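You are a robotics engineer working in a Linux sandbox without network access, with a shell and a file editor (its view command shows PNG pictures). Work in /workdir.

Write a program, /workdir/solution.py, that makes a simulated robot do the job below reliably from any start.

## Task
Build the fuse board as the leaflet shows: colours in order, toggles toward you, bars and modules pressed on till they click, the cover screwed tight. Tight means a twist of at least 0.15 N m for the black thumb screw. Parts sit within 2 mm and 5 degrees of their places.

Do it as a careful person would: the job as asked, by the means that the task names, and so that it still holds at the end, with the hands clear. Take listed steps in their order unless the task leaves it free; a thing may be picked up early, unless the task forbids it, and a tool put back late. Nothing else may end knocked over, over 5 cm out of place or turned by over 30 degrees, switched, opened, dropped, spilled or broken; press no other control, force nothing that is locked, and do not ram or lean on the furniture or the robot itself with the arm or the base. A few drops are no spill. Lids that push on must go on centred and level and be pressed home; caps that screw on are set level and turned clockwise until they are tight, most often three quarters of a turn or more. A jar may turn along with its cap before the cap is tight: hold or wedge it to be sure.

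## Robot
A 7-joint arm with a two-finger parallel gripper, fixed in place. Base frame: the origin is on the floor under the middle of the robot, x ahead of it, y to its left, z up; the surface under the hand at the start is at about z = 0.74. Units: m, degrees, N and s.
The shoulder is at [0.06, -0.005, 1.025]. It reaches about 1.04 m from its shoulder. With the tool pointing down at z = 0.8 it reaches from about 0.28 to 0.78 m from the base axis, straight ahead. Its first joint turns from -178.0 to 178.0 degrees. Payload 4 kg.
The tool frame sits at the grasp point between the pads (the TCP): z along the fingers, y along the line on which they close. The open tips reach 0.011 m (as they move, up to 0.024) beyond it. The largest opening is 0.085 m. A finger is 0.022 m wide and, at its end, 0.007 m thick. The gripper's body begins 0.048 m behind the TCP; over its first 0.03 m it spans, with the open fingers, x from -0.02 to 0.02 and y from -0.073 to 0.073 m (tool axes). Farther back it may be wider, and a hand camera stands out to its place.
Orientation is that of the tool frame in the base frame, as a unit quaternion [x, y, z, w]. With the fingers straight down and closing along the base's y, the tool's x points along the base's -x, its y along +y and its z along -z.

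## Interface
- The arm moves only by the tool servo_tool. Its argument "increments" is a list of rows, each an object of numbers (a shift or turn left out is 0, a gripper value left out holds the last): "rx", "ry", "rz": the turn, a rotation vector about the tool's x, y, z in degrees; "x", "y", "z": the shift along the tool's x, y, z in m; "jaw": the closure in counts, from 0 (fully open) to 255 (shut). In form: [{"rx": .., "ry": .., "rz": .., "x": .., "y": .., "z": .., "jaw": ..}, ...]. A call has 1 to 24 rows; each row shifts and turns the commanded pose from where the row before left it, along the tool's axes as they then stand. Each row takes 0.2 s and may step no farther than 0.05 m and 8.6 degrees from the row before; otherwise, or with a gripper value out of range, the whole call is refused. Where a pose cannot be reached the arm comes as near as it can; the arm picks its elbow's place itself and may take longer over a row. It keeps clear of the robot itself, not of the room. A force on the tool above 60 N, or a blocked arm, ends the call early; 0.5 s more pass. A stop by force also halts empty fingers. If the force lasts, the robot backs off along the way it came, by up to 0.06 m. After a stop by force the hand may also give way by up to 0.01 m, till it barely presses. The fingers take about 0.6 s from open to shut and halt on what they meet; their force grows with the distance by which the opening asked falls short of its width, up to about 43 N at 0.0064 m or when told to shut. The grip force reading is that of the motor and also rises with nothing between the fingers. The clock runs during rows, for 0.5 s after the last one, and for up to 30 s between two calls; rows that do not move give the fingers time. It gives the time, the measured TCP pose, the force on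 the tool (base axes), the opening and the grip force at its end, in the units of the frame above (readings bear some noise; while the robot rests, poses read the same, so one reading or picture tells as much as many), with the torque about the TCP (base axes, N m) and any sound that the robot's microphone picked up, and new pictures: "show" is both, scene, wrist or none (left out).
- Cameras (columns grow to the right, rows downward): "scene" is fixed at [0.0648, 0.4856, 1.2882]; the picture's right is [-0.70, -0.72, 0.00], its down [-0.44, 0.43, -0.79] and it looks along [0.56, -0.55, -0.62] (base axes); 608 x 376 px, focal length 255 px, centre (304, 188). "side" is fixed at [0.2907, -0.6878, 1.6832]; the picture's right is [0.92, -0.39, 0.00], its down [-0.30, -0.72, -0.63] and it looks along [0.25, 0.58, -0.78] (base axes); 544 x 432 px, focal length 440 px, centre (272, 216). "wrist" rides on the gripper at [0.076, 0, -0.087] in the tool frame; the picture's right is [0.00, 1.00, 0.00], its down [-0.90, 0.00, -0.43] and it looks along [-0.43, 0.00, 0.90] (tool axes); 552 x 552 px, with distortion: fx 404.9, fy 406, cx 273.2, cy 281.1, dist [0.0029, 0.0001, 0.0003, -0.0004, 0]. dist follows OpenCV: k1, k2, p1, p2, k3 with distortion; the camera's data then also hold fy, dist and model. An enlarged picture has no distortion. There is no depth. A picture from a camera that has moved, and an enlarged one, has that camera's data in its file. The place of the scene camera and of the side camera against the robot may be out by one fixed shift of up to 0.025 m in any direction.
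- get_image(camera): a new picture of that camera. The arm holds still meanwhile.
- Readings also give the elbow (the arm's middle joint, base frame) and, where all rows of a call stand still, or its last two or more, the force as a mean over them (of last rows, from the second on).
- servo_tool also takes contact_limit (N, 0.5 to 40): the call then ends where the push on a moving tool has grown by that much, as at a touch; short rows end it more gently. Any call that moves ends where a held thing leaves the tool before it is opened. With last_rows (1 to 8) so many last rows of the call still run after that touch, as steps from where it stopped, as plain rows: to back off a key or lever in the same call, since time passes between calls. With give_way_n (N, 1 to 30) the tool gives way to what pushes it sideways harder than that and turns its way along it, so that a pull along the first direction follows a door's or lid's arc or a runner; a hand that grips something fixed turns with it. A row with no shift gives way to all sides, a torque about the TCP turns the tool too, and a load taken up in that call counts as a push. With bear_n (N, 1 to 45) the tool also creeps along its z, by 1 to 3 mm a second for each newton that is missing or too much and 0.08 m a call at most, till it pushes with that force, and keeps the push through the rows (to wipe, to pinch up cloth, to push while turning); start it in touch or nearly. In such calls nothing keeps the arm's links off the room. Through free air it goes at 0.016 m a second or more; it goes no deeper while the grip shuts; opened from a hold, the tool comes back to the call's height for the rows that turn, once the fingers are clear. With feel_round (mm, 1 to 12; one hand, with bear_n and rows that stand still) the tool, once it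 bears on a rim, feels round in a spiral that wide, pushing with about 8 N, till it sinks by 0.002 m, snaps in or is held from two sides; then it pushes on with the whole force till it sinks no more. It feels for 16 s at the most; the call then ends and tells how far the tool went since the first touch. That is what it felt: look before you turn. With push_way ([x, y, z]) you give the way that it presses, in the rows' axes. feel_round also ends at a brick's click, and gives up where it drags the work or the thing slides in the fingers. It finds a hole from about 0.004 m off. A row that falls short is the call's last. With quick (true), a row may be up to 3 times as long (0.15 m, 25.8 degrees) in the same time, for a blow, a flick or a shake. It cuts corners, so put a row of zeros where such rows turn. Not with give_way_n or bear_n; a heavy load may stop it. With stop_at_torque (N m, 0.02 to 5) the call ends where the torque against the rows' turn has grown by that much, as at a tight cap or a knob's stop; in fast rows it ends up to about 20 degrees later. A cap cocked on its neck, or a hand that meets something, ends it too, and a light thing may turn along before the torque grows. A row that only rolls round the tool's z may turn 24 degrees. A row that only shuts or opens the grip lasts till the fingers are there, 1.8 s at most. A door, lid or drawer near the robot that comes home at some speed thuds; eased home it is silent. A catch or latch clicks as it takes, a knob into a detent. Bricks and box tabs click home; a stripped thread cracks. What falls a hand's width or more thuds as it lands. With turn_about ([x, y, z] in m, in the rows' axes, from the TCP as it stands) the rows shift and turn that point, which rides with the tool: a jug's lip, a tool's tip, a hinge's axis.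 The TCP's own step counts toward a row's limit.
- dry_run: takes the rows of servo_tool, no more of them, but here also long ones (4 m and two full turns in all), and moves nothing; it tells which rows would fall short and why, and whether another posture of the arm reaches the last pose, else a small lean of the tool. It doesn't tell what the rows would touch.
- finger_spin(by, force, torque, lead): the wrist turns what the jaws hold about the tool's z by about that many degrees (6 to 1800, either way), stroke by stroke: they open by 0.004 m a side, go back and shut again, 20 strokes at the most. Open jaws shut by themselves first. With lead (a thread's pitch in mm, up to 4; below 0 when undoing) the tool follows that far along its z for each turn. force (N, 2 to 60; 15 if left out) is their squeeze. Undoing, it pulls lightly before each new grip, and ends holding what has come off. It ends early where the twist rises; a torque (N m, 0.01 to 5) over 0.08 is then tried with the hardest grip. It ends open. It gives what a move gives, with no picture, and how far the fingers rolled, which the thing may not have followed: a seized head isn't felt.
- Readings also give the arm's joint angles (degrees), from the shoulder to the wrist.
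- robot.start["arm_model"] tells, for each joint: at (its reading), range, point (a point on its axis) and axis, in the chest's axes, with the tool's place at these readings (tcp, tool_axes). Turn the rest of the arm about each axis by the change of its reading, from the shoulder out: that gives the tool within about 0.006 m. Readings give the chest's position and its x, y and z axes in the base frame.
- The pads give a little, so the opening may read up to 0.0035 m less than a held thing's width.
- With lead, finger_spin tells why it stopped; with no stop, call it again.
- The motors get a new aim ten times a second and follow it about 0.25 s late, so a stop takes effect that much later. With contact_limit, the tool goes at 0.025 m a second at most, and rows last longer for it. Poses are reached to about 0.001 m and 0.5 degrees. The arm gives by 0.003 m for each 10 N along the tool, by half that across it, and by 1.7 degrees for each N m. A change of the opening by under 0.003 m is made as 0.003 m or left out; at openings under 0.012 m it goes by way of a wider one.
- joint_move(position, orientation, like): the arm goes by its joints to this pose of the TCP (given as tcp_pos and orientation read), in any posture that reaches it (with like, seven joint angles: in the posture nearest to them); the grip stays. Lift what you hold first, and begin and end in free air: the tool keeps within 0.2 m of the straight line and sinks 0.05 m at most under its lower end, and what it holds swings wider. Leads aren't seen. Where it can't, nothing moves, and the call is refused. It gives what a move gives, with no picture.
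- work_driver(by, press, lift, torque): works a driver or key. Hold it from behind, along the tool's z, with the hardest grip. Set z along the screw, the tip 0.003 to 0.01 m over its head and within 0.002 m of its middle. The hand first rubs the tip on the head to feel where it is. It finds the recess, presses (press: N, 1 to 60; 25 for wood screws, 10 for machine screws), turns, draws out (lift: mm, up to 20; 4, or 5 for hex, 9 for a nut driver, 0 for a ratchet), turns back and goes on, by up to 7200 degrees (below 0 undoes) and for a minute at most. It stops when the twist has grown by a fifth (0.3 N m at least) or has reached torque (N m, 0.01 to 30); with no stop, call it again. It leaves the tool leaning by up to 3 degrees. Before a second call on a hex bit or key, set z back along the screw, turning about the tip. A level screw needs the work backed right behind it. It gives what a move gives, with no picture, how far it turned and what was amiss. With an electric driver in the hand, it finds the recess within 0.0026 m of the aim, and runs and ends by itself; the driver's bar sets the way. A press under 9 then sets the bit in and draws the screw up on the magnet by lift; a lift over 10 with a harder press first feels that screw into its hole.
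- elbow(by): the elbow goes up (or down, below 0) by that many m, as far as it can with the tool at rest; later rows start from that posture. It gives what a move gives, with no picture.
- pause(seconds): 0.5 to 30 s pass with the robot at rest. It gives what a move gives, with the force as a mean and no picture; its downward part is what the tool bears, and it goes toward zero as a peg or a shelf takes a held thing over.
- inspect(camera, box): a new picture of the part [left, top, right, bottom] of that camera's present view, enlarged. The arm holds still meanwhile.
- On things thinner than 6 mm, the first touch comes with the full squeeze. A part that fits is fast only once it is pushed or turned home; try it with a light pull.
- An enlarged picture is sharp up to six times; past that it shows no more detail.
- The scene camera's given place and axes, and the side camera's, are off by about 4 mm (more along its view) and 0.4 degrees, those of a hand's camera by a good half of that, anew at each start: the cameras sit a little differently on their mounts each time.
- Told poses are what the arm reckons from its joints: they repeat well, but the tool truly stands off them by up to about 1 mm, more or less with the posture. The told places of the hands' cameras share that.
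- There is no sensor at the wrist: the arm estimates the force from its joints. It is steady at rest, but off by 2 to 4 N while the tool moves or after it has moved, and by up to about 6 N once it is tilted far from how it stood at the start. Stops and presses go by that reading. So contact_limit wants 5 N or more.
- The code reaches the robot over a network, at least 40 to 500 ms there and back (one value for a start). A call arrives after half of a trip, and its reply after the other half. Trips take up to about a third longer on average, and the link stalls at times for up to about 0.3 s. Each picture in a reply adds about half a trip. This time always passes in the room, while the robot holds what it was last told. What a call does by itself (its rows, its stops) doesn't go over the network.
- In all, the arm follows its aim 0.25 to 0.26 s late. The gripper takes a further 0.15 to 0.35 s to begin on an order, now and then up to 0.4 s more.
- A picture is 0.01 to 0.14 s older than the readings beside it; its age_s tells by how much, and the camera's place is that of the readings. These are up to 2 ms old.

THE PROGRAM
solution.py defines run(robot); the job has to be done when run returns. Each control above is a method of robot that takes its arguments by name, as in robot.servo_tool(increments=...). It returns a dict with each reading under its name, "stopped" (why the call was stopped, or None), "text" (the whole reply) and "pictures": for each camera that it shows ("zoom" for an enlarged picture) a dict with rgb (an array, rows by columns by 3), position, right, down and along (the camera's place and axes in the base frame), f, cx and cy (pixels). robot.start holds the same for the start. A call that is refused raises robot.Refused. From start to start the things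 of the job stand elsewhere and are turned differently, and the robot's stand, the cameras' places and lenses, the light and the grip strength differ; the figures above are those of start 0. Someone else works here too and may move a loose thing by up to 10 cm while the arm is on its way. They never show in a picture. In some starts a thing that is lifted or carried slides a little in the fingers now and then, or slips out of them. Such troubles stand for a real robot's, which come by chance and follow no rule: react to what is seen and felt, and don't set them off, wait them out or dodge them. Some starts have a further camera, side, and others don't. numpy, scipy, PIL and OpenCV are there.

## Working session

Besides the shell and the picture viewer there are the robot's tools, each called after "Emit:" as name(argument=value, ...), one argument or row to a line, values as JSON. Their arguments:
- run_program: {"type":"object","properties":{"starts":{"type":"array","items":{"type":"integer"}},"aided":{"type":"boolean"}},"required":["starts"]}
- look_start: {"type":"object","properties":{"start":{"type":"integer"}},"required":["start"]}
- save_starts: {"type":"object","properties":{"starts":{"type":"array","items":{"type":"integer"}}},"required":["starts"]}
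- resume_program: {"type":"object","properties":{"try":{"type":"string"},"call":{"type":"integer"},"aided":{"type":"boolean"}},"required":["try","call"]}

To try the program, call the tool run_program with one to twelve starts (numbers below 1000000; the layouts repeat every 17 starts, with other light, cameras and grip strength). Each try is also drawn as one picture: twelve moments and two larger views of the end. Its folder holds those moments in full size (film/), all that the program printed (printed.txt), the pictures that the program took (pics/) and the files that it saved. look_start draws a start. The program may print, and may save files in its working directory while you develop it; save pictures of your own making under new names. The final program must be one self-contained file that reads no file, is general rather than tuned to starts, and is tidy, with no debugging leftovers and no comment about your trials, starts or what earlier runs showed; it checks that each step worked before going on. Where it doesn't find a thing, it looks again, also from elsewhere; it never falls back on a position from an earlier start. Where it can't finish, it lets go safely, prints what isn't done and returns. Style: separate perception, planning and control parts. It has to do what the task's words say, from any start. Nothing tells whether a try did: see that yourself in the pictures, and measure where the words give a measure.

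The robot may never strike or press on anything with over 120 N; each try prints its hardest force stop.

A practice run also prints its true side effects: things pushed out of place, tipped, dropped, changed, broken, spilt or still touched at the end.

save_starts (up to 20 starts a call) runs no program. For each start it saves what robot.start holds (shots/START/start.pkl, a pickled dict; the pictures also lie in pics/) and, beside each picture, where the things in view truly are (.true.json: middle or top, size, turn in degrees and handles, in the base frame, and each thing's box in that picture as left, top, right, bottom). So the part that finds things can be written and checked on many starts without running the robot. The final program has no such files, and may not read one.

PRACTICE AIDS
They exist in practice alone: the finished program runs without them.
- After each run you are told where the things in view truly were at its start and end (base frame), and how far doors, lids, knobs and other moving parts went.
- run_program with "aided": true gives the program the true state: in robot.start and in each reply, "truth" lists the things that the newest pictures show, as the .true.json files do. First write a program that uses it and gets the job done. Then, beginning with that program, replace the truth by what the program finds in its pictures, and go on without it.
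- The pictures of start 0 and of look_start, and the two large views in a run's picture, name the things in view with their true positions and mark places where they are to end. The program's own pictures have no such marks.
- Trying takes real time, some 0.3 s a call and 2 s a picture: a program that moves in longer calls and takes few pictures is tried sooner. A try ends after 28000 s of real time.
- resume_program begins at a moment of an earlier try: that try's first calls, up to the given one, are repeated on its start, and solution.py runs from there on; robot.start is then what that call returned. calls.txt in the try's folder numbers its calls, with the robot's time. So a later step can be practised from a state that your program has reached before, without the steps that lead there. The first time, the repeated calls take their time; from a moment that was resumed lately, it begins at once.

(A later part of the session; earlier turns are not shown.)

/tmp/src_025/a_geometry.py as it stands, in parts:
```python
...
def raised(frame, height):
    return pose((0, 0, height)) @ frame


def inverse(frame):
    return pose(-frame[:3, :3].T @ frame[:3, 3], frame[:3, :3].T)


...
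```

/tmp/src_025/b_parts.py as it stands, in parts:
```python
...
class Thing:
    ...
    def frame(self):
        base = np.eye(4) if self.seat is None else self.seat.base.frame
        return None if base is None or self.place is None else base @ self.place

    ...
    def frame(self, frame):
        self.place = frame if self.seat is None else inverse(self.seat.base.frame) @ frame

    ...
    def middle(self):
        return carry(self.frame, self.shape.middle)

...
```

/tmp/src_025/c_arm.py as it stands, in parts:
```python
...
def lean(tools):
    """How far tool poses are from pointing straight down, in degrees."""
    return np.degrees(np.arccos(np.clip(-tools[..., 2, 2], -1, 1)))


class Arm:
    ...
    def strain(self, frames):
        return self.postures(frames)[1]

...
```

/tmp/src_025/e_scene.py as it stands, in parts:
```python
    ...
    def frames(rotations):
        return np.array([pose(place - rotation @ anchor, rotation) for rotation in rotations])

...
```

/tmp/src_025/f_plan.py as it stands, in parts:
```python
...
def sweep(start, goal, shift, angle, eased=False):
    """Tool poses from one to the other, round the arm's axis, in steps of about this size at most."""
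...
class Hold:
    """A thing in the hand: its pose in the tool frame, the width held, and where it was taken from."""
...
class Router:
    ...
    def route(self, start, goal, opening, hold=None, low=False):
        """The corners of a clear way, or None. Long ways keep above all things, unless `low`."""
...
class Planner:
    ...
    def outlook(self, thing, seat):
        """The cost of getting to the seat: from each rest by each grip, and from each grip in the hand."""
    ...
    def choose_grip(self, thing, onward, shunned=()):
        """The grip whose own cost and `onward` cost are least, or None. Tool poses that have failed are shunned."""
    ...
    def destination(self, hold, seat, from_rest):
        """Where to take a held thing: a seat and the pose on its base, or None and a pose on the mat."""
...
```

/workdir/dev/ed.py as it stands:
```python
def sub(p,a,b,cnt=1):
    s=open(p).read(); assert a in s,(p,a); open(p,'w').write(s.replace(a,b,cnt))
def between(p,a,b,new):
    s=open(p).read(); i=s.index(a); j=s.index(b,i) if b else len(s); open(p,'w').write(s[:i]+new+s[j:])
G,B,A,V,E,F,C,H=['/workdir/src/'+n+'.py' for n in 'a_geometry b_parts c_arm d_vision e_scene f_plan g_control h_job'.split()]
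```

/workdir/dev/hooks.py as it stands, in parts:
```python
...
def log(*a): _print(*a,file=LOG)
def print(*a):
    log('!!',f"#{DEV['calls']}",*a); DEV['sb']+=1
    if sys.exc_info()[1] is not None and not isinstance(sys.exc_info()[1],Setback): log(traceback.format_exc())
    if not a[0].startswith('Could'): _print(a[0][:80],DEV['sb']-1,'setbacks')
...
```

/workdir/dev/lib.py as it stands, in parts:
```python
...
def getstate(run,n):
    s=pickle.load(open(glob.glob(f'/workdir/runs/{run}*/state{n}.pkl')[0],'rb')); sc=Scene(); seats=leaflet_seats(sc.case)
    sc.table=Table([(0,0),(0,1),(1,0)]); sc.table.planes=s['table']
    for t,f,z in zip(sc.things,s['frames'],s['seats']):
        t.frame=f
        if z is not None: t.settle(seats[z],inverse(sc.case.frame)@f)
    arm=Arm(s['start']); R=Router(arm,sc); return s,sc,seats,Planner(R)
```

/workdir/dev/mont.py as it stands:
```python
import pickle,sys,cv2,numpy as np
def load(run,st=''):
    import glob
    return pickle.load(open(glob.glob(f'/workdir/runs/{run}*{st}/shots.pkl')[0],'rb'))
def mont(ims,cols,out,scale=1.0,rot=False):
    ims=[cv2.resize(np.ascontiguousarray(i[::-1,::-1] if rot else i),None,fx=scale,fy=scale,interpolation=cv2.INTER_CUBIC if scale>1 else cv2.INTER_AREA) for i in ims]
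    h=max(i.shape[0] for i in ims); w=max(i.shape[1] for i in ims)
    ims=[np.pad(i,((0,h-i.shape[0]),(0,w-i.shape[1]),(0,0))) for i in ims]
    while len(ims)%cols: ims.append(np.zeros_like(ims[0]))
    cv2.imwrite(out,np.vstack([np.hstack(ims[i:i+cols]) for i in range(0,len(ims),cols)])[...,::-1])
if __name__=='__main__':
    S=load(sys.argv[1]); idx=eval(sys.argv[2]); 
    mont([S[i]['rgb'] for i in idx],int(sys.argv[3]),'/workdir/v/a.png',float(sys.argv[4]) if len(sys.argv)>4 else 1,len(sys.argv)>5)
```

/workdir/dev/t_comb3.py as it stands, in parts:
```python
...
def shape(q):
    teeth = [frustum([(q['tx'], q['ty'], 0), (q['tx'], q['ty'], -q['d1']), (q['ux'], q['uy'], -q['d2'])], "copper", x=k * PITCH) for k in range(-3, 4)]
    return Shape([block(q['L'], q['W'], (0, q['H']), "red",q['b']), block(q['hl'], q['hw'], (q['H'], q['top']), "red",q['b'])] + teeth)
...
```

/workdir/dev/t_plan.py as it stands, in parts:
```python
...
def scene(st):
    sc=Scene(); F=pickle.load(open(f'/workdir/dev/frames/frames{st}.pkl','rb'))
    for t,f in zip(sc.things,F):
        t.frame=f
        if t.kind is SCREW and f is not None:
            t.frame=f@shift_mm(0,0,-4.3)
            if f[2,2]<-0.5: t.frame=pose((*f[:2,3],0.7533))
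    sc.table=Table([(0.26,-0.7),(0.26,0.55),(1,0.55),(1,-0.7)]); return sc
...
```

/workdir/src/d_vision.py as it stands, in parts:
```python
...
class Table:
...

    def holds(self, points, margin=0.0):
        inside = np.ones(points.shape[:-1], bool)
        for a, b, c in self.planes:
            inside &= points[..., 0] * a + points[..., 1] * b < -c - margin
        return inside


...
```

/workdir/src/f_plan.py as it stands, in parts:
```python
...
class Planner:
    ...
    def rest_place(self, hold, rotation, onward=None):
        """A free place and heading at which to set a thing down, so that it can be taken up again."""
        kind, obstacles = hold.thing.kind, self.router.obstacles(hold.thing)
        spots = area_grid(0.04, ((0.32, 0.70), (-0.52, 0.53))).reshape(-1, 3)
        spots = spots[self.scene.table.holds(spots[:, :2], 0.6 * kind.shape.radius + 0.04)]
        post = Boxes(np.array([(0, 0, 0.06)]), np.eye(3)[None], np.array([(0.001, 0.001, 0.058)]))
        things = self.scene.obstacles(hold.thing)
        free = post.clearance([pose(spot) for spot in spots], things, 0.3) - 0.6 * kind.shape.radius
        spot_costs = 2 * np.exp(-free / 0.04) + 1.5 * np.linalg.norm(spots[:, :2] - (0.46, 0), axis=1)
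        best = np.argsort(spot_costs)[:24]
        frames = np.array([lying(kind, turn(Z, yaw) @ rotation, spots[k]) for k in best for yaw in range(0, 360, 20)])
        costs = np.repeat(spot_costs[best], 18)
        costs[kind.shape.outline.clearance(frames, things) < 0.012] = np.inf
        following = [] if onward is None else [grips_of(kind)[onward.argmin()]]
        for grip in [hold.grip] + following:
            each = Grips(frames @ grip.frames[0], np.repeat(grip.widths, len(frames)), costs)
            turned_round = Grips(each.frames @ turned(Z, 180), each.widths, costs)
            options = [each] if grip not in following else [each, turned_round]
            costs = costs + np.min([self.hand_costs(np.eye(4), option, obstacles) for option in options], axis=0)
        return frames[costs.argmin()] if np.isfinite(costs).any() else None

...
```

```bash
cd /workdir; for k in 87 88 99 100 101 102 103 108 110; do echo "--- $k"; grep -e '^!!' runs/025_start$k/log.txt; tail -1 runs/025_start$k/calls.txt | cut -c1-80; done; cat dev/hooks.py | head -150
```

```text
--- 87
!! #76 Could not fit the blue bar yet: it slid in the fingers.
!! #130 Could not fit the green bar yet: it slid in the fingers.
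!! #1060 The fuse board is built.
1060 2020.5 s inspect
--- 88
!! #50 Could not stand the case facing the robot yet: it slipped out of the fingers.
!! #141 Could not fit the green bar yet: it slipped out of the fingers.
!! #1181 The fuse board is built.
1181 2065.9 s inspect
--- 99
!! #766 Could not fit the thumb screw yet: it is not where it was.
!! #1100 The fuse board is built.
1100 1955.1 s inspect
--- 100
!! #91 Could not fit the blue bar yet: it slipped out of the fingers.
!! #111 Could not fit the blue bar yet: it slid in the fingers.
!! #240 Could not fit the cable entry yet: it slid in the fingers.
!! #674 Could not fit the blank yet: it slid in the fingers.
!! #676 Could not fit the blank yet: it slid in the fingers.
!! #753 Could not fit the blank yet: it slid in the fingers.
!! #1149 The fuse board is built.
1149 1987.9 s inspect
--- 101
!! #1030 The fuse board is built.
1030 1786.7 s inspect
--- 102
!! #66 Could not fit the blue bar yet: it slid in the fingers.
!! #1030 The fuse board is built.
1030 1784.8 s inspect
--- 103
!! #77 Could not fit the blue bar yet: it slid in the fingers.
!! #130 Could not fit the green bar yet: it slipped out of the fingers.
!! #296 Could not fit the cable entry yet: it slid in the fingers.
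!! #309 Could not fit the cable entry yet: it slid in the fingers.
!! #486 Could not fit the orange breaker yet: it slipped out of the fingers.
!! #655 Could not fit the blank yet: it slid in the fingers.
!! #776 Could not fit the cover yet: it slipped out of the fingers.
!! #820 Could not fit the cover yet: it slid in the fingers.
!! #1175 The fuse board is built.
1175 2139.0 s inspect
--- 108
!! #104 Could not fit the blue bar yet: it slid in the fingers.
!! #635 Could not fit the blank yet: it slid in the fingers.
!! #662 Could not fit the comb yet: it slipped out of the fingers.
!! #1076 The fuse board is built.
1076 1839.2 s inspect
--- 110
!! #989 The fuse board is built.
989 1817.6 s inspect


# ---------------------------------------------------------------- dev hooks
import pickle,sys,time,traceback,os,warnings; warnings.simplefilter("ignore")
cv2.setNumThreads(1)
np.set_printoptions(precision=1,suppress=True,linewidth=200)
LOG=open('log.txt','w',buffering=1); DEV=dict(calls=0,ref=None,t=0,npic=0,b=None,sb=0)
KN={'stopped','text','time','tcp_pos','orientation','wrist_force','moment','gripper_width','grip_force','joint angles','elbow','chest position','chest axes','pictures','mean force',"joints allow a turn about the tool's z of",'truth'}
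_print=print
def log(*a): _print(*a,file=LOG)
def print(*a):
    log('!!',f"#{DEV['calls']}",*a); DEV['sb']+=1
    if sys.exc_info()[1] is not None and not isinstance(sys.exc_info()[1],Setback): log(traceback.format_exc())
    if not a[0].startswith('Could'): _print(a[0][:80],DEV['sb']-1,'setbacks')
class _Sup(contextlib.suppress):
    def __exit__(s,t,v,tb):
        if t: log('   suppressed',t.__name__,v) if issubclass(t,Setback) else log(''.join(traceback.format_exception(v)))
        return super().__exit__(t,v,tb)
class contextlib: suppress=_Sup
def six(T): t=twist(T); return np.r_[t[:3]*1000,np.degrees(t[3:])].round(1)
def ypr(T): return None if T is None else np.r_[T[:3,3]*1000,Rotation.from_matrix(T[:3,:3]).as_euler('ZYX',degrees=True)].round(1)
class Spy:
    def __init__(s,r): s._r=r; s.start=r.start; s.Refused=r.Refused
    def __getattr__(s,n):
        f=getattr(s._r,n)
        def g(**k):
            DEV['calls']+=1
            try: r=f(**k)
            except s.Refused as e: log('   REFUSED',n,e); raise
            DEV['last']=r
            if n=='inspect': DEV['npic']+=1; return r
            DEV['t']=r.get('time')
            if 'tcp_pos' not in r: log('   ',n,r.get('text')); return r
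            T=pose(r['tcp_pos'],Rotation.from_quat(r['orientation']).as_matrix()); b=DEV['b']
            e=six(inverse(b.hand.aim)@T) if b else 0
            rel='' if DEV['ref'] is None or b.scene.case.frame is None else 'rel'+str(np.r_[b.scene.case.frame[:3,:3].T@(T-DEV['ref'])[:3,3]*1000].round(1))
            st=(r['stopped'] or ''); st='TOUCH' if 'changed by as much' in st else 'TORQUE' if 'torque grew' in st else st and 'STOP:'+st[:200]
            log(f"   #{DEV['calls']} {r['time']:.0f}s {n[:2]}{len(k.get('increments',[]))}",' '.join(f'{a[:4]}={v}' for a,v in k.items() if a not in('increments','position','orientation','like','push_way')),(T[:3,3]*1000).round(1),f'e{np.linalg.norm(e[:3]):.1f}/{np.linalg.norm(e[3:]):.1f}',rel,'F',np.array(r['wrist_force']),f"w{r['gripper_width']*1000:.1f}",('q'+str(np.round(r['joint angles']).astype(int))) if len(k)<2 or n!='servo_tool' else '',st,{a:v for a,v in r.items() if a not in KN and not a.startswith('stopped in')} or '')
            return r
        return g
def fs(f): return 'None' if f is None else f'{ypr(f.frame)} sight{f.sight:.1f} agr{f.agreement:.2f} new{f.news:.2f} sup{f.support:.2f} mk{f.marked:.2f}'
def hook(cls,name,before=None,after=None):
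    f=getattr(cls,name)
    def g(self,*a,**k):
        if before: before(self,*a,**k)
        r=f(self,*a,**k)
        if after: after(self,r,*a,**k)
        return r
    setattr(cls,name,g)
def state(b): return dict(frames=[t.frame for t in b.scene.things],seats=[None if t.seat is None else b.seats.index(t.seat) for t in b.scene.things],table=b.scene.table.planes,corr=b.camera.correction,gains=b.camera.gains,aim=b.hand.aim,start={k:v for k,v in DEV['start'].items() if k!='pictures'},lens={k:v for k,v in b.camera.lens.items() if k!='rgb'},mount=b.camera.told_mount,doubt=[t.doubt for t in b.scene.things],step=DEV.get('step'))
def dump(b): pickle.dump(state(b),open(f"state{DEV['calls']}.pkl",'wb'))
def keep(b,p,*a,**k):
    os.makedirs('p',exist_ok=True); p.n=DEV['calls']; sc=DEV['b'].scene; h=DEV['b'].hand.hold
    pickle.dump(dict(png=cv2.imencode('.png',p.rgb,[cv2.IMWRITE_PNG_COMPRESSION,1])[1],args=(p.frame,p.focal,p.centre,p.tool,p.opening,p.gains),frames=[t.frame for t in sc.things],table=sc.table.planes,hold=h and (sc.things.index(h.thing),h.frame,h.width)),open(f"p/{p.n}.pkl",'wb'))
def step(b,name,*a):
    DEV['ref']=None; DEV['step']=DEV.get('step',-1)+1; log(f"== {DEV['step']} {name} call {DEV['calls']} t {DEV['t']} cpu {time.process_time():.0f} pics {DEV['npic']}"); dump(b)
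hook(Camera,'snap',None,keep)
hook(Builder,'persist',step)
hook(Worker,'survey',None,lambda b,r,*a,**k:[log('  S',t.kind.name,ypr(t.frame),t.doubt*1000) for t in b.scene.things]+[log('corr',six(b.camera.correction))])
hook(Scene,'refine',None,lambda s,r,t,p:log(' refine',t.kind.name,[getattr(q,"n",0) for q in p],ypr(t.frame),'->',fs(r)))
def _r0(s,*a): DEV['fr']=[t.frame for t in s.things]
hook(Scene,'review',_r0,lambda s,r,p,a:log(' review',[getattr(q,"n",0) for q in p],[(t.kind.name,ypr(t.frame)) for t,f in zip(s.things,DEV['fr']) if f is None or t.frame is None or not np.allclose(f,t.frame)]))
hook(Worker,'pick',lambda b,t,g,*a:(DEV.update(ref=None),log(' pick',t.kind.name,ypr(g.frames[0]),f'w{g.widths[0]*1000:.0f} c{g.costs[0]:.1f} lean{lean(t.frame@g.frames[0]):.0f}')))
hook(Scene,'in_hand',None,lambda s,r,h,p:log(' hold',DEV['calls'],'None' if r is None else f'{six(inverse(p.tool)@r.as_seen_in(p)@inverse(h.frame))} sup{r.support:.2f} agr{r.agreement:.2f}'))
hook(Worker,'put_down',lambda b,f,*a,**k:log(' put_down',ypr(f),f'lean{lean(f@inverse(b.hand.hold.frame)):.0f}'))
_F=Fit.__init__
def _fi(s,*a,**k): _F(s,*a,**k); DEV['fit2']=DEV.get('fit'); DEV['fit']=(s.sight,s.agreement,s.support)
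Fit.__init__=_fi
def lf(k='fit'): return 'sight%.2f agr%.2f sup%.2f'%DEV[k]
def _lu(b,r,seat,place,*a):
    DEV['ref']=r; log(' line_up',f'lean{lean(r):.0f}',lf(),'case',ypr(seat.base.frame)[[0,1,3]],f'doubt{seat.base.doubt*1000:.1f}')
hook(Builder,'line_up',None,_lu)
hook(Thing,'adjust',lambda t,f,a,e:log(' adjust',six(inverse(a)@f@inverse(t.frame)@a)[[0,1,2,5]],f'gain{t.doubt**2/(t.doubt**2+e**2):.2f} err{e*1000:.1f}'))
hook(Worker,'last_look',None,lambda b,r,t:log(' last_look',DEV['calls'],r is not None and (r-t.frame)[:3,3]*1000,lf()))
hook(Scene,'locate',None,lambda s,r,*a:DEV.update(loc=r))
hook(Seat,'holds',None,lambda s,r,p:log(' holds',r,six(inverse(s.place)@s.kind.nearest(p,s.place))))
hook(Builder,'settle',None,lambda b,r,t,s,p:b.scene.in_case(t) and log(' glance',DEV['calls'],r,lf('fit2'),lf()))
hook(Worker,'stretch',lambda *a:log(' stretch'))
hook(Planner,'blocker',None,lambda s,r,*a:log(' blocker',r and r.kind.name))
def restore(robot,path):
    s=pickle.load(open(path,'rb')); robot.start=dict(s['start'],**{k:v for k,v in robot.start.items() if k!='pictures'}); robot.start['pictures']={'wrist':dict(s['lens'],rgb=np.zeros((552,552,3),np.uint8))}
    DEV['start']=robot.start; b=DEV['b']=Builder(robot); b.camera.correction,b.camera.gains,b.camera.told_mount,b.hand.aim=s['corr'],s['gains'],s['mount'],s['aim']
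    b.camera.mounts=[twist(s['mount'])]*15; b.scene.table=Table([(0,0),(0,1),(1,0)]); b.scene.table.planes=s['table']
    for t,f,z in zip(b.scene.things,s['frames'],s['seats']):
        t.frame=f
        if z is not None: t.settle(b.seats[z],inverse(b.scene.case.frame)@f)
    b.scene.case.doubt=s.get('doubt',[0.0009])[0]
    DEV['calls']=int(path.split('state')[-1][:-4]); DEV['step']=s['step']-1; return b
def go_on(robot,path,count=99):
    b=restore(robot,path); k=DEV['step']
    for name,st in b.steps()[k:k+count]:
        if not b.persist(name,st): _print('failed',name); break
main=run
def run(robot):
    robot=Spy(robot); DEV['start']=robot.start
    try: main(robot)
    except Exception: log(traceback.format_exc()); _print(traceback.format_exc()[-200:])
    import resource; log('END calls',DEV['calls'],'t',DEV['t'],'cpu',round(time.process_time()),'pics',DEV['npic'],'MB',resource.getrusage(0).ru_maxrss//1024)
hook(Builder,'__init__',None,lambda b,r,*a:DEV.update(b=b))
```

```bash
cd /workdir; cat > dev/t_rest.py <<'EOF'
exec(open('/workdir/dev/lib.py').read())
import re
from multiprocessing import Pool
def inset(t,p): return -(np.asarray(p)[...,:2]@t.planes[:,:2].T+t.planes[:,2]).max(-1)
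def one(run):
    out=[]
    steps=[(int(m.group(2)),m.group(1)) for m in re.finditer(r'== \d+ (.*?) call (\d+)',open(f'/workdir/runs/{run}/log.txt').read())]
    for n,name in steps:
        if not name.startswith('fit'): continue
        s,sc,seats,pl=getstate(run,n); ro=pl.router
        seat=next(x for x in seats if not any(t.seat is x for t in sc.things))
        c=[t for t in sc.things if t.kind is seat.kind and not t.seat and t.frame is not None]
        if not c: continue
        th=min(c,key=lambda t:(t.frame[2,2]<0.95,t.middle[0]))
        fr,fh=pl.outlook(th,seat); line=''; L=0; edge=1; k=0; strain=0; t0=time.time()
        for k in range(5):
            g=pl.choose_grip(th,fh)
            if g is None: line+='NO GRIP'; break
            h=Hold(th,inverse(g.frames[0]),g.widths[0]); s_,f=pl.destination(h,seat,fr)
            if s_: f=s_.base.frame@f
            a=raised(th.frame@g.frames[0],0.03); b=raised(f@g.frames[0],0.03+(s_.depth if s_ else 0))
            cs=ro.route(a,b,h.width,h)
            if cs is None: line+=' NOROUTE'
            else:
                T=np.concatenate([sweep(u,v,0.01,3) for u,v in zip([a]+cs,cs)])@h.frame
                P=T[:,:3,:3]@th.shape.middle+T[:,:3,3]; L+=np.linalg.norm(np.diff(P[:,:2],axis=0),axis=1).sum()
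                e=inset(sc.table,P); risk=np.exp(-e/0.05).sum()*0.01
                edge=min(edge,e.min()); strain+=risk
            line+=f' {(th.middle[:2]*1000).round().astype(int)} l{lean(a):.0f} s{pl.arm.strain(th.frame@g.frames[0])[0]:.1f} c{g.costs[0]:.1f} > s{pl.arm.strain(f@g.frames[0])[0]:.1f}'
            th.frame=f
            if s_ is seat: break
        out.append((run,th.kind.name,k,L,edge,strain,line,time.time()-t0))
    return out
if __name__=='__main__':
    runs=[r[5:] for p in sys.argv[1].split(',') for r in sorted(glob.glob(f'runs/{p}_start*'))]
    with Pool(4) as p: R=sum(p.map(one,runs),[])
    if len(sys.argv)>2:
        for r in R:
            if r[2]: print(r[0],r[1][:8],r[2],f'L{r[3]:.2f} e{r[4]:.2f} r{r[5]:.2f}',r[6],f'{r[7]:.1f}s')
    G=[r for r in R if r[2]]
    print('n',len(R),'regrasps',sum(r[2] for r in R),'L',sum(r[3] for r in G),'risk',sum(r[5] for r in G),'risk direct',sum(r[5] for r in R if not r[2]),'edge pct',np.percentile([r[4] for r in G],[0,10,25,50]),'bad',[r[:2] for r in R if 'NO' in r[6]],'t',max(r[7] for r in R))
EOF
nproc; time python dev/t_rest.py 025 v
```

```text
2
025_start100 blue bar 1 L0.55 e0.19 r0.01  [ 490 -271] l2 s0.0 c1.8 > s0.0 [360 -40] l60 s0.7 c2.1 > s4.8 0.7s
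025_start100 cable en 2 L0.71 e0.15 r0.02  [ 518 -302] l26 s0.0 c0.9 > s0.5 [320 -40] l45 s0.0 c0.3 > s0.4 [400 -80] l0 s0.0 c0.4 > s0.0 2.0s
025_start100 cable en 2 L0.87 e0.12 r0.03  [ 528 -501] l13 s0.0 c1.0 > s0.0 [360 -40] l45 s0.0 c1.1 > s0.4 [400 -80] l0 s0.0 c0.4 > s0.0 1.7s
025_start100 blank 2 L0.93 e0.15 r0.05  [707 151] l1 s0.0 c0.7 > s0.0 [ 320 -320] l45 s0.0 c0.8 > s0.3 [ 320 -320] l0 s0.0 c0.4 > s0.0 2.1s
025_start100 comb 1 L0.56 e0.23 r0.01  [396 207] l46 s1.2 c2.0 > s3.9 [468 348] l0 s0.0 c1.1 > s0.0 0.3s
025_start101 green ba 1 L1.83 e0.08 r0.07  [ 486 -514] l7 s0.0 c1.8 > s0.0 [400 480] l60 s0.1 c2.1 > s0.0 0.7s
025_start101 teal lea 1 L1.27 e0.09 r0.07  [773 272] l15 s0.0 c0.3 > s0.0 [ 360 -400] l0 s0.0 c0.3 > s0.0 1.0s
025_start101 blank 2 L1.44 e0.04 r0.21  [817 204] l15 s0.0 c0.8 > s0.1 [360 160] l45 s0.0 c0.8 > s0.1 [ 360 -440] l0 s0.0 c0.4 > s0.0 2.1s
025_start101 comb 1 L0.54 e0.18 r0.01  [453 308] l59 s0.3 c2.0 > s1.2 [574 302] l0 s0.0 c1.1 > s0.0 0.3s
025_start102 blue bar 1 L1.42 e0.08 r0.07  [ 519 -340] l0 s0.0 c1.7 > s0.0 [360 440] l60 s0.2 c2.1 > s0.0 0.7s
025_start102 teal lea 1 L0.84 e0.09 r0.06  [768 273] l15 s0.0 c0.3 > s0.0 [360 360] l0 s0.0 c0.3 > s0.0 1.2s
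025_start102 blank 2 L1.20 e0.09 r0.16  [818 188] l15 s0.0 c1.0 > s0.0 [360 320] l45 s0.0 c0.8 > s0.1 [360 400] l0 s0.0 c0.4 > s0.0 1.9s
025_start103 green ba 1 L1.84 e0.11 r0.05  [ 474 -497] l1 s0.0 c1.1 > s0.0 [520 480] l60 s0.0 c2.1 > s0.0 0.7s
025_start103 blank 2 L1.67 e0.07 r0.14  [780  40] l16 s0.0 c0.8 > s0.1 [360 120] l45 s0.0 c0.8 > s0.0 [480 520] l0 s0.0 c0.4 > s0.0 1.9s
025_start103 comb 1 L0.52 e0.17 r0.01  [433 256] l59 s0.4 c1.6 > s2.1 [561 247] l0 s0.0 c1.1 > s0.0 0.2s
025_start103 thumb sc 1 L0.61 e0.13 r0.04  [553 109] l45 s0.0 c1.6 > s0.4 [400 160] l0 s0.0 c1.1 > s0.0 1.3s
025_start108 blue bar 1 L1.32 e0.08 r0.07  [ 538 -274] l1 s0.0 c1.4 > s0.0 [360 440] l60 s0.2 c2.1 > s0.0 0.7s
025_start108 teal lea 1 L1.27 e0.09 r0.07  [768 275] l15 s0.0 c0.3 > s0.0 [ 360 -400] l0 s0.0 c0.3 > s0.0 1.1s
025_start108 blank 1 L1.27 e0.08 r0.10  [808  83] l34 s0.1 c0.8 > s0.2 [360 440] l0 s0.0 c0.4 > s0.0 1.2s
025_start108 comb 1 L0.48 e0.17 r0.01  [499 272] l62 s0.4 c1.3 > s1.5 [569 298] l0 s0.0 c1.1 > s0.0 0.3s
025_start110 green ba 1 L0.60 e0.10 r0.06  [ 473 -453] l10 s0.0 c1.6 > s0.0 [ 320 -440] l60 s0.3 c2.1 > s0.0 0.6s
025_start110 blank 2 L1.01 e0.10 r0.12  [713 148] l2 s0.0 c0.8 > s0.0 [ 320 -320] l45 s0.0 c0.8 > s0.3 [ 320 -360] l0 s0.0 c0.4 > s0.0 1.9s
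025_start110 blank 2 L1.14 e0.10 r0.13  [770 257] l16 s0.0 c0.9 > s0.0 [ 320 -320] l45 s0.0 c0.8 > s0.3 [ 320 -360] l0 s0.0 c0.4 > s0.0 1.9s
025_start87 green ba 1 L0.56 e0.09 r0.07  [ 432 -295] l1 s0.0 c1.1 > s0.0 [ 320 -360] l60 s0.4 c2.1 > s5.1 0.6s
025_start87 red isol 2 L1.48 e0.09 r0.13  [784 432] l33 s0.1 c1.3 > s0.5 [320   0] l45 s0.0 c0.6 > s0.3 [ 320 -320] l0 s0.0 c0.3 > s0.0 1.4s
025_start87 blank 2 L0.72 e0.14 r0.07  [769 152] l16 s0.0 c0.8 > s0.1 [360   0] l45 s0.0 c0.8 > s0.5 [360 -80] l0 s0.0 c0.4 > s0.0 1.8s
025_start87 comb 1 L0.49 e0.19 r0.00  [404 357] l61 s0.3 c2.9 > s1.0 [519 349] l0 s0.0 c1.1 > s0.0 0.3s
025_start88 green ba 1 L0.52 e0.10 r0.05  [ 459 -467] l7 s0.0 c1.6 > s0.0 [ 320 -440] l60 s0.2 c2.1 > s0.0 0.5s
025_start88 blank 2 L1.58 e0.07 r0.15  [760  46] l16 s0.0 c1.0 > s0.1 [320 240] l45 s0.0 c0.8 > s0.0 [440 520] l0 s0.0 c0.4 > s0.0 1.9s
025_start88 blank 2 L1.58 e0.07 r0.16  [766 128] l16 s0.0 c0.9 > s0.0 [320 240] l45 s0.0 c0.8 > s0.0 [440 520] l0 s0.0 c0.4 > s0.0 2.0s
025_start88 comb 1 L0.77 e0.11 r0.08  [476 191] l34 s0.0 c1.6 > s0.7 [518 249] l0 s0.0 c1.1 > s0.0 0.3s
025_start89 green ba 1 L0.63 e0.19 r0.01  [ 412 -422] l5 s0.0 c1.1 > s0.0 [680 -80] l60 s0.0 c2.1 > s0.0 0.6s
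025_start89 red isol 2 L1.64 e0.10 r0.14  [795 347] l42 s0.1 c1.3 > s0.1 [ 320 -480] l45 s0.0 c0.6 > s0.1 [ 320 -440] l0 s0.0 c0.3 > s0.0 0.6s
025_start89 blank 2 L1.51 e0.03 r0.16  [704 104] l1 s0.0 c0.8 > s0.0 [360 200] l45 s0.0 c0.8 > s0.1 [ 320 -480] l0 s0.0 c0.4 > s0.0 1.0s
025_start89 blank 2 L1.59 e0.05 r0.14  [768 216] l15 s0.0 c0.8 > s0.1 [320 200] l45 s0.0 c0.8 > s0.1 [ 320 -480] l0 s0.0 c0.4 > s0.0 0.9s
025_start99 green ba 1 L1.84 e0.10 r0.05  [ 423 -502] l3 s0.0 c1.6 > s0.0 [560 440] l60 s0.0 c2.1 > s0.0 0.5s
025_start99 blank 1 L0.85 e0.15 r0.02  [684 292] l5 s0.0 c0.2 > s0.0 [ 320 -200] l0 s0.0 c0.4 > s0.0 0.7s
025_start99 blank 2 L1.61 e0.10 r0.06  [736  83] l5 s0.0 c0.8 > s0.1 [320  80] l45 s0.0 c0.8 > s0.0 [560 440] l0 s0.0 c0.4 > s0.0 0.9s
025_start99 comb 2 L0.92 e0.10 r0.05  [399 269] l1 s0.0 c1.7 > s0.0 [600 440] l60 s0.0 c2.0 > s0.0 [469 198] l0 s0.0 c1.1 > s0.0 0.3s
n 196 regrasps 56 L 42.1967196414396 risk 2.9227654746216216 risk direct 0.37354986816912333 edge pct [0.03 0.07 0.08 0.1 ] bad [('025_start102', 'comb')] t 2.0802578926086426
real	1m45.698s
user	3m8.571s
sys	0m15.646s
```

```bash
cd /workdir; python - <<'EOF'
exec(open('/workdir/dev/ed.py').read())
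sub(V,'''    def holds(self, points, margin=0.0):
        inside = np.ones(points.shape[:-1], bool)
        for a, b, c in self.planes:
            inside &= points[..., 0] * a + points[..., 1] * b < -c - margin
        return inside
''','''    def inset(self, points):
        """How far points lie within the outline."""
        return -functools.reduce(np.maximum, (points[..., 0] * a + points[..., 1] * b + c for a, b, c in self.planes))

    def holds(self, points, margin=0.0):
        return self.inset(points) > margin
''')
sub(F,'''        spot_costs = 2 * np.exp(-free / 0.04) + 1.5 * np.linalg.norm(spots[:, :2] - (0.46, 0), axis=1)
        best = np.argsort(spot_costs)[:24]
''','''        way = sum(np.linalg.norm(spots[:, :2] - end, axis=1) for end in (hold.thing.middle[:2], (0.5, 0)))
        spot_costs = 2 * np.exp(-free / 0.04) + 6 * np.exp(-self.scene.table.inset(spots) / 0.06) + 1.2 * way
        best = np.argsort(spot_costs)[:40]
''')
sub(F,'''        """A free place and heading at which to set a thing down, so that it can be taken up again."""''','''        """A free place and heading at which to set a thing down, so that it can be taken up again.

        It should lie well away from the table's edge, and not far out of the way."""''')
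EOF
time python dev/t_rest.py 025 v
```

```text
025_start100 blue bar 1 L0.47 e0.23 r0.01  [ 490 -271] l2 s0.0 c1.8 > s0.0 [400 -80] l60 s0.6 c2.1 > s4.8 0.7s
025_start100 cable en 2 L0.65 e0.19 r0.01  [ 518 -302] l26 s0.0 c0.9 > s0.5 [360 -40] l45 s0.0 c0.3 > s0.4 [400 -80] l0 s0.0 c0.4 > s0.0 2.6s
025_start100 cable en 2 L0.81 e0.12 r0.03  [ 528 -501] l13 s0.0 c1.0 > s0.0 [400 -80] l45 s0.0 c1.1 > s0.4 [400 -80] l0 s0.0 c0.4 > s0.0 2.0s
025_start100 blank 2 L0.36 e0.26 r0.00  [707 151] l1 s0.0 c0.7 > s0.0 [680  80] l45 s0.0 c0.8 > s0.0 [680  80] l0 s0.0 c0.4 > s0.0 2.9s
025_start100 comb 1 L0.56 e0.23 r0.01  [396 207] l46 s1.2 c2.0 > s3.9 [468 348] l0 s0.0 c1.1 > s0.0 0.3s
025_start101 green ba 1 L0.42 e0.16 r0.02  [ 486 -514] l7 s0.0 c1.8 > s0.0 [ 440 -440] l60 s0.1 c2.1 > s0.0 0.8s
025_start101 teal lea 1 L0.47 e0.20 r0.01  [773 272] l15 s0.0 c0.3 > s0.0 [680   0] l0 s0.0 c0.3 > s0.0 1.2s
025_start101 blank 2 L0.52 e0.15 r0.01  [817 204] l15 s0.0 c0.8 > s0.0 [680   0] l45 s0.0 c0.8 > s0.0 [680 -40] l0 s0.0 c0.4 > s0.0 2.4s
025_start101 comb 1 L0.54 e0.18 r0.01  [453 308] l59 s0.3 c2.0 > s1.2 [574 302] l0 s0.0 c1.1 > s0.0 0.3s
025_start102 blue bar 1 L0.41 e0.17 r0.01  [ 519 -340] l0 s0.0 c1.7 > s0.0 [ 440 -320] l60 s0.3 c2.1 > s0.0 0.8s
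025_start102 teal lea 1 L0.74 e0.17 r0.02  [768 273] l15 s0.0 c0.3 > s0.0 [440 360] l0 s0.0 c0.3 > s0.0 1.2s
025_start102 blank 2 L0.49 e0.15 r0.01  [818 188] l15 s0.0 c1.0 > s0.0 [680  40] l45 s0.0 c0.8 > s0.0 [680  40] l0 s0.0 c0.4 > s0.0 2.5s
025_start103 green ba 1 L0.37 e0.17 r0.02  [ 474 -497] l1 s0.0 c1.1 > s0.0 [ 440 -480] l60 s0.1 c2.1 > s0.0 0.9s
025_start103 blank 2 L0.40 e0.19 r0.01  [780  40] l16 s0.0 c0.8 > s0.0 [680 -40] l45 s0.0 c0.8 > s0.0 [680 -40] l0 s0.0 c0.4 > s0.0 2.7s
025_start103 comb 1 L0.52 e0.17 r0.01  [433 256] l59 s0.4 c1.6 > s2.1 [561 247] l0 s0.0 c1.1 > s0.0 0.3s
025_start103 thumb sc 1 L0.62 e0.12 r0.04  [553 109] l45 s0.0 c1.6 > s0.3 [440 160] l0 s0.0 c1.1 > s0.0 1.5s
025_start108 blue bar 1 L0.38 e0.27 r0.00  [ 538 -274] l1 s0.0 c1.4 > s0.0 [ 680 -120] l60 s0.1 c2.1 > s0.0 0.8s
025_start108 teal lea 1 L0.49 e0.20 r0.01  [768 275] l15 s0.0 c0.3 > s0.0 [680   0] l0 s0.0 c0.3 > s0.0 1.3s
025_start108 blank 1 L0.42 e0.16 r0.02  [808  83] l34 s0.1 c0.8 > s0.1 [680   0] l0 s0.0 c0.4 > s0.0 1.5s
025_start108 comb 1 L0.48 e0.17 r0.01  [499 272] l62 s0.4 c1.3 > s1.5 [569 298] l0 s0.0 c1.1 > s0.0 0.3s
025_start110 green ba 1 L0.48 e0.17 r0.03  [ 473 -453] l10 s0.0 c1.6 > s0.0 [ 400 -440] l60 s0.1 c2.1 > s0.0 0.8s
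025_start110 blank 2 L0.41 e0.26 r0.01  [713 148] l2 s0.0 c0.8 > s0.0 [680 -40] l45 s0.0 c0.8 > s0.0 [680 -40] l0 s0.0 c0.4 > s0.0 2.7s
025_start110 blank 2 L0.50 e0.20 r0.01  [770 257] l16 s0.0 c0.9 > s0.0 [680  40] l45 s0.0 c0.8 > s0.0 [680  40] l0 s0.0 c0.4 > s0.0 2.6s
025_start87 green ba 1 L0.38 e0.17 r0.01  [ 432 -295] l1 s0.0 c1.1 > s0.0 [ 400 -320] l60 s0.5 c2.1 > s5.1 0.9s
025_start87 red isol 2 L0.85 e0.13 r0.08  [784 432] l33 s0.1 c1.3 > s0.5 [360   0] l45 s0.0 c0.6 > s0.5 [360   0] l0 s0.1 c0.3 > s0.0 1.9s
025_start87 blank 2 L0.62 e0.18 r0.03  [769 152] l16 s0.0 c0.8 > s0.1 [400  40] l45 s0.0 c0.8 > s0.4 [400  40] l0 s0.0 c0.4 > s0.0 2.7s
025_start87 comb 1 L0.49 e0.19 r0.00  [404 357] l61 s0.3 c2.9 > s1.0 [519 349] l0 s0.0 c1.1 > s0.0 0.3s
025_start88 green ba 1 L0.41 e0.18 r0.03  [ 459 -467] l7 s0.0 c1.6 > s0.0 [ 400 -440] l60 s0.1 c2.1 > s0.0 0.9s
025_start88 blank 2 L0.37 e0.21 r0.01  [760  46] l16 s0.0 c1.0 > s0.0 [680 -40] l45 s0.0 c0.8 > s0.0 [680 -80] l0 s0.0 c0.4 > s0.0 2.6s
025_start88 blank 2 L0.47 e0.20 r0.02  [766 128] l16 s0.0 c0.9 > s0.0 [680 -40] l45 s0.0 c0.8 > s0.0 [680 -80] l0 s0.0 c0.4 > s0.0 2.8s
025_start88 comb 1 L0.77 e0.11 r0.08  [476 191] l34 s0.0 c1.6 > s0.7 [518 249] l0 s0.0 c1.1 > s0.0 0.3s
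025_start89 green ba 1 L0.63 e0.19 r0.01  [ 412 -422] l5 s0.0 c1.1 > s0.0 [680 -80] l60 s0.0 c2.1 > s0.0 0.9s
025_start89 red isol 2 L0.85 e0.16 r0.05  [795 347] l42 s0.1 c1.3 > s0.0 [480 480] l45 s0.0 c0.6 > s0.0 [480 480] l0 s0.0 c0.3 > s0.0 0.8s
025_start89 blank 2 L0.39 e0.27 r0.00  [704 104] l1 s0.0 c0.8 > s0.0 [680 -40] l45 s0.0 c0.8 > s0.0 [680 -40] l0 s0.0 c0.4 > s0.0 1.3s
025_start89 blank 2 L0.53 e0.20 r0.01  [768 216] l15 s0.0 c0.8 > s0.0 [680 -40] l45 s0.0 c0.8 > s0.0 [680 -40] l0 s0.0 c0.4 > s0.0 1.2s
025_start99 green ba 1 L0.39 e0.19 r0.01  [ 423 -502] l3 s0.0 c1.6 > s0.0 [ 360 -440] l60 s0.2 c2.1 > s0.0 0.7s
025_start99 blank 1 L0.77 e0.19 r0.01  [684 292] l5 s0.0 c0.2 > s0.0 [360 120] l0 s0.0 c0.4 > s0.0 0.7s
025_start99 blank 2 L0.84 e0.15 r0.03  [736  83] l5 s0.0 c0.8 > s0.1 [320  80] l45 s0.0 c0.8 > s0.5 [360  80] l0 s0.0 c0.4 > s0.0 1.2s
025_start99 comb 2 L0.81 e0.14 r0.03  [399 269] l1 s0.0 c1.7 > s0.0 [560 400] l60 s0.1 c2.0 > s0.0 [469 198] l0 s0.0 c1.1 > s0.0 0.4s
n 196 regrasps 56 L 21.120510936421045 risk 0.7242310563099396 risk direct 0.37354986816912333 edge pct [0.11 0.14 0.16 0.18] bad [('025_start102', 'comb')] t 2.8890647888183594
real	1m51.300s
user	3m18.864s
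sys	0m15.227s
```

```bash
cd /workdir; cat dev/ins.py; python dev/ins.py 025 comb | cut -c1-220 | head -60
```

```text
import sys,re,glob
def v(s): return ','.join(x.rstrip('.') for x in s.split())
for d in sorted(glob.glob(f'/workdir/runs/{sys.argv[1]}*')):
    out=[];name='';cur=None;last=None;hold=''
    for l in open(d+'/log.txt'):
        if l.startswith('=='): name=' '.join(l.split()[4:6]).split(' call')[0]; cur=None
        if l.startswith(' hold'):
            n=l.split()[1]; m=re.search(r'\[(.*?)\]',l); hold=m[1].split() if m else None
        if l.startswith(' adjust'):
            a=re.search(r'\[(.*?)\]',l)[1].split(); e=l.split('err')[1].strip()
            if last=='bear' and cur: cur.append(f'felt({v(" ".join(a[:2]))})')
            else:
                if e=='1.2' or cur is None or last!='high': cur=[name[:8],'#'+n]; out.append(cur)
                cur.append(f'{"H" if e=="1.2" else "L"}({v(" ".join(a[:2]))})'); last='high' if e=='1.2' else 'low'
        if l.startswith(' line_up') and cur: cur[-1]+=l.split('sup')[1][1:4]; ln=l.split()[1]; cur[1]=cur[1].split('/')[0]+'/'+ln[4:]
        m=re.search(r'#(\d+).*?(cont=\S+|bear=\d+) .*rel\[(.*?)\] F \[(.*?)\]',l)
        if m and cur is not None:
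            if 'TOUCH' in l or 'snap' in l or 'bear=40' in l or 'feel' in l: cur.append(f"{'T' if 'TOUCH' in l else 'F' if 'feel' in l else 'B'}{'*' if 'snap' in l else ''}({v(m[3])})")
            last='bear' if 'se5 bear=2 ' in l else last
        elif l.startswith('   #') and last=='bear': last=None
    print(d[-12:])
    for c in out:
        if len(sys.argv)<3 or re.search(sys.argv[2],c[0]): print('  ',' '.join(c))
025_start100
   comb #785/45 L(0.1,-0.3).60 T(-0.2,-0.4,0.8)
   comb #809/1 L(0.1,-0.3).56 T(0.5,-0.4,1.4) felt(-0.7,0.4)
025_start101
   comb #666/30 L(-0.6,-0.8).41 T(-0.4,-0.3,8)
   comb #692/1 L(0.1,0.1).51 T(0.1,0.3,3) felt(0.3,0.2)
025_start102
   comb #669/45 L(-0.5,2.4).52 T(-0.2,0.2,0.1)
   comb #696/1 L(0,-0).53 T(-0.2,0.3,2.4) felt(0.6,-0.2)
025_start103
   comb #710/30 L(-0.4,0.7).52 T(0.2,-0,9.2) T(-0,0.8,9.1)
   comb #720/30 L(0.1,0.3).48 T(-0.7,-0.3,7.2) T(-1,0.1,7) F(0,-0.3,-0.6) T(-0.5,-0.5,-0.6)
   comb #747/1 L(-0.1,0.1).50 T(0.4,-0.6,1.8) felt(-0.9,0.7)
025_start108
   comb #686/27 L(-1,-2.1).47 T(0.5,0.2,1.4)
   comb #712/0 L(-0.2,0.1).57 T(0.2,-0.2,1.8) felt(0.6,-0.1)
025_start110
   comb #665/1 L(0.1,0.1).50 T(-0.1,0,7.7) T(0.1,-0.3,1.3) felt(0.5,-0.6)
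/025_start87
   comb #689/30 L(-0.8,-1).48 T(0.2,0.3,0.3)
   comb #715/1 L(0.1,0.5).55 T(0.3,-0.3,1.7) felt(-0.7,0.7)
/025_start88
   comb #747/28 L(-0.5,-0.3).45 T(0.4,0.4,1.1)
   comb #772/1 L(0.1,0.3).54 T(0.3,-0.3,2.3)
   comb #787/1 L(0.2,0.2).53 T(-1.9,0.4,8.9) T(0.1,0.1,1.9) T(-0.1,3.6,13.3) B*(0.2,4.1,12.2)
/025_start89
/025_start99
   comb #646/31 L(0.5,1.9).38 T(0.4,0.4,1)
   comb #670/1 L(-0.2,0.1).51 T(0.1,-0.3,1.5)
   comb #685/1 L(-0.1,-0.1).52 T(-0.2,-0.4,1.7) felt(-0.3,0.5)
```

```bash
cd /workdir; awk '/== 19 fit the comb/,/== 20/' runs/025_start102/log.txt | cut -c1-170 | head -70
```

```text
== 19 fit the comb call 625 t 1079.4 cpu 78 pics 150
   #626 1086s se23  [407.8 155.3 862.5] e0.9/0.5  F [-0.6 -1.6  0.5] w85.1 q[ 28  29  22 110 -30  54 -53]  
   #628 1091s se21  [391.8 218.9 860.3] e1.4/0.3  F [-0.1  1.3 -0.8] w85.1 q[ 51  35  10 100  11  60 -22]  
 refine comb [627, 629] [391.9 184.3 744.2   7.5   0.2  90.2] -> [391.  183.7 743.9   7.8   0.   90.2] sight2.0 agr0.84 new0.84 sup0.76 mk1.00
 blocker thumb screw
   #630 1095s se16  [537.1 296.6 850.1] e0.8/0.5  F [-0.7  2.8 -0.1] w85.1 q[ 44  54   8  61   9  78 -11]  
   #632 1099s se16  [531.7 243.3 846.2] e0.8/0.3  F [-1.2  1.6  0.5] w85.1 q[ 14  38  -2  97 -30  42 -15]  
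 refine thumb screw [631, 633] [546.9 275.4 761.7 -57.    1.1   5. ] -> [545.1 275.  760.8 -52.4   0.6  -0.3] sight2.0 agr0.79 new0.41 sup0.66 mk1.00
 pick thumb screw [  0.    0.   29.3  90.    0.  180. ] w25 c1.1 lean1
   #634 1103s se14  [546.5 274.8 825.2] e0.7/0.6  F [-0.1  0.7 -0.6] w41.6 q[28 46 -2 78  0 56  8]  
 last_look 635 [-0.2  0.3  0. ] sight1.00 agr0.72 sup0.60
   #636 1104s se2 cont=12 [546.2 275.  816.4] e0.8/0.6  F [-1.4  0.5  1.1] w41.6   
   #637 1106s se4 cont=8.0 [544.4 274.9 802.8] e0.7/0.3  F [0.1 2.5 0.5] w41.6   
   #638 1107s se4 cont=8.0 [545.  275.5 790.3] e0.4/0.4  F [-1.5  0.4  0.5] w41.6   
   #639 1109s se1  [544.9 275.4 790. ] e0.5/0.4  F [-1.5  0.4  0.5] w25.3 q[28 49 -1 80  1 51  8]  
   #640 1111s se7 cont=20 [545.7 275.1 820.7] e0.6/0.4  F [-0.4  1.4 -3.6] w25.3   
 put_down [ 360.   360.   753.3 -160.     0.     0. ] lean0
   #641 1117s se24  [363.1 358.7 898.5] e1.3/0.5  F [ 0.4  1.  -2.8] w25.3 q[  67   32   26   95  -16   57 -103]  
   #642 1119s se7  [360.2 359.8 814.1] e1.7/0.4  F [-1.2  0.3  1. ] w25.3 q[  65   39   23  101  -21   44 -101]  
   #643 1121s se7 cont=10 [360.  359.9 787.8] e1.4/0.4  F [-1.1 -0.4 -0.9] w25.3   
   #644 1124s se14 cont=6 [360.  359.9 781.1] e5.7/0.4  F [-1.3  1.5  1.2] w25.3  TOUCH 
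   #645 1125s se1  [360.  359.9 781.1] e0.0/0.1  F [-1.2  1.6  0.8] w41.6 q[ 64  42  21 102 -23  40 -99]  
   #646 1126s se4  [360.2 359.9 816. ] e0.2/0.0  F [ 0.5  1.6 -2.8] w41.6 q[  65   39   23  101  -21   45 -101]  
   #647 1129s se8  [360.6 359.9 866.9] e0.6/0.0  F [-0.1 -0.7 -3.3] w41.6 q[  66   34   25   98  -18   52 -103]  
   #648 1133s se19  [395.8 149.7 862.2] e0.5/0.3  F [-1.2  1.2  0.2] w85.1 q[ 31  25  26 120 -37  46 -78]  
   #650 1138s se20  [410.3 222.9 855.4] e0.4/0.4  F [-0.1  0.2 -0.4] w85.1 q[ 49  44  15  86   2  74 -53]  
 refine comb [649, 651] [391.  183.7 743.9   7.8   0.   90.2] -> [390.9 183.6 744.2   7.8   0.1  90.2] sight2.0 agr0.85 new0.85 sup0.78 mk1.00
 pick comb [  0.   22.2  24.2  90.   45.  180. ] w30 c2.0 lean45
   #652 1144s se24  [399.7 143.9 798.5] e0.6/0.3  F [0.  0.5 1.1] w45.1 q[-37  52 -45 118  -6  30  93]  
   #653 1145s se4  [397.  135.1 790.9] e0.6/0.4  F [0.7 0.8 1.5] w45.1 q[-46  61 -50 119   0  28 107]  
 last_look 654 False sight1.00 agr0.67 sup0.30
   #655 1148s se9  [397.6 134.5 871.9] e0.6/0.4  F [-1.2  2.1 -0.3] w45.1 q[-50  51 -58 118  -6  38 104]  
   #656 1151s se14  [376.8 202.3 863.1] e0.4/0.4  F [ 0.1  0.5 -0.7] w85.1 q[ 29  27 -21 115  34  48  42]  
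   #658 1156s se22  [412.7 124.8 852.1] e0.5/0.4  F [ 0.7  1.3 -0.3] w85.1 q[-14  34 -20 111 -18  48  30]  
 refine comb [657, 659] [390.9 183.6 744.2   7.8   0.1  90.2] -> [391.1 184.9 743.9   7.8   0.2  90.2] sight2.0 agr0.85 new0.85 sup0.75 mk1.00
   #660 1160s se17  [397.3 134.5 791.1] e0.7/0.2  F [-2.2  0.   2.6] w45.1 q[-46  62 -51 119   0  28 107]  
   #661 1161s se2 cont=12 [396.2 141.1 785. ] e0.7/0.1  F [-1.2 -1.4  2.8] w45.1   
   #662 1163s se4 cont=8.0 [395.  150.  775.6] e1.0/0.1  F [-0.3 -1.4  2.9] w45.1   
   #663 1164s se4 cont=8.0 [394.6 159.7 765.4] e0.7/0.2  F [-0.7 -1.3  1.3] w45.1   
   #664 1166s se1  [394.7 159.7 766.3] e0.4/0.2  F [-0.6 -1.3  1.3] w30.1 q[-42  65 -49 120   1  22 106]  
   #665 1168s se7 cont=20 [394.7 159.6 795.8] e0.5/0.2  F [-1.6 -0.6 -1.6] w30.1   
 hold 666 [ 1.1  0.  -0.2 -0.2  1.  -0.1] sup0.75 agr0.66
   #667 1174s se24  [516. 265. 888.] e0.7/0.4  F [-2.2  1.2 -2.2] w30.1 q[ 55  27  24 120  38   3  87]  
   #668 1176s se12  [547.3 298.  802.2] e0.9/0.1  F [-1.5  0.4  0.5] w30.1 q[ 84  60  55 117  33 -12  86]  
 hold 669 [ 0.2  0.   0.2  0.1 -0.5  0. ] sup0.69 agr0.72
 adjust [-0.5  2.4 -1.3  0.1] gain0.97 err0.5
 line_up lean45 sight0.46 agr0.60 sup0.52 case [651.8 242.3 -90. ] doubt0.5
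   #670 1177s se1 cont=8.0 [544.9 298.5 799.9] e0.7/0.2 rel[-0.2  0.4 16.3] F [-2.1  0.5  0.2] w30.1   
   #671 1178s se1 cont=8.0 [544.3 298.  796.9] e0.6/0.1 rel[ 0.3 -0.2 13.3] F [-1.6  0.7  0. ] w30.1   
   #672 1179s se1 cont=8.0 [544.5 297.8 794. ] e1.1/0.2 rel[ 0.5 -0.  10.4] F [-0.9  0.2  0.1] w30.1   
   #673 1180s se1 cont=8.0 [544.6 298.3 791.4] e0.9/0.2 rel[-0.   0.1  7.8] F [-1.3  0.  -0.9] w30.1   
   #674 1182s se5 cont=7 [544.7 298.5 783.7] e4.8/0.4 rel[-0.2  0.2  0.1] F [-3.1  0.3  0.5] w30.1  TOUCH 
   #675 1183s se5 bear=2 [544.8 298.6 783.6] e0.1/0.1 rel[-0.3  0.3 -0. ] F [-2.8  0.4  2.7] w30.1   
   #676 1184s se1  [544.5 298.5 783.3] e0.4/0.0 rel[-0.2 -0.  -0.3] F [-2.8  0.5  0. ] w46.1 q[ 84  62  55 117  31 -14  85]  
   #677 1186s se4  [519.6 298.6 807.2] e1.0/0.1 rel[ -0.1 -24.9  23.6] F [-0.2  2.2 -1.9] w46.1 q[ 88  58  56 120  32 -11  86]  
   #678 1188s se9  [520.  298.7 874. ] e0.5/0.0 rel[ -0.2 -24.5  90.4] F [-1.8  1.  -1.1] w46.1 q[ 88  46  55 119  38  -1  89]  
 stretch
   #679 1190s se7  [ 520.6  298.6 1000. ] e0.8/0.1 rel[ -0.1 -23.9 216.4] F [-2.6  2.4 -2. ] w46.1 q[ 85  24  45 111  40  23  99]  
   #680 1194s jo0  [ 420.9  214.4 1059.9] e0.3/0.2 rel[  84.9 -122.9  276.3] F [-0.2  0.5 -1.2] w46.1 q[32 15  1 86  0 79 92]  
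   #681 1196s se10  [534.9 282.2 881. ] e0.3/0.2 rel[16.1 -9.5 97.4] F [-1.3  0.7 -0.1] w84.8 q[ 27  32  -6 100   8  30 117]  
   #683 1202s se24  [599.  276.8 878.9] e0.8/0.1 rel[21.  54.7 95.3] F [-0.7 -0.1 -1.1] w84.8 q[ 26  59  16  45 -26  92  14]  
   #684 1202s se1  [599.3 276.3 878.8] e0.8/0.2 rel[21.5 55.  95.2] F [-0.8  0.7  0.3] w84.8 q[ 26  59  16  44 -26  92  12]  
 refine comb [682, 685] [565.8 298.3 758.6  90.    0.    0. ] -> [565.2 299.  757.2  89.9   0.1  -0.2] sight1.8 agr0.84 new0.83 sup0.77 mk1.00
 pick comb [  0.    5.2  33.1 -90.    0.  180. ] w30 c1.1 lean0
   #686 1206s se10  [560.2 298.7 825.4] e0.6/0.2  F [-1.   0.2  0.2] w46.1 q[ 46  51  29  74 -26  61 -13]  
 last_look 687 [ 0.6 -0.7  0.1] sight1.00 agr0.76 sup0.67
   #688 1207s se2 cont=12 [560.2 298.6 816.5] e0.3/0.2  F [-1.3  0.5  1. ] w46.1   
   #689 1208s se4 cont=8.0 [560.4 298.5 802.8] e0.7/0.2  F [-1.9  1.8  0.1] w46.1   
   #690 1209s se4 cont=8.0 [560.5 298.6 790.1] e0.9/0.3  F [-1.5  0.2  0. ] w46.1   
   #691 1211s se1  [560.5 298.6 790. ] e1.0/0.2  F [-1.7  0.2  0.2] w30.1 q[ 45  54  28  76 -27  57 -12]  
```

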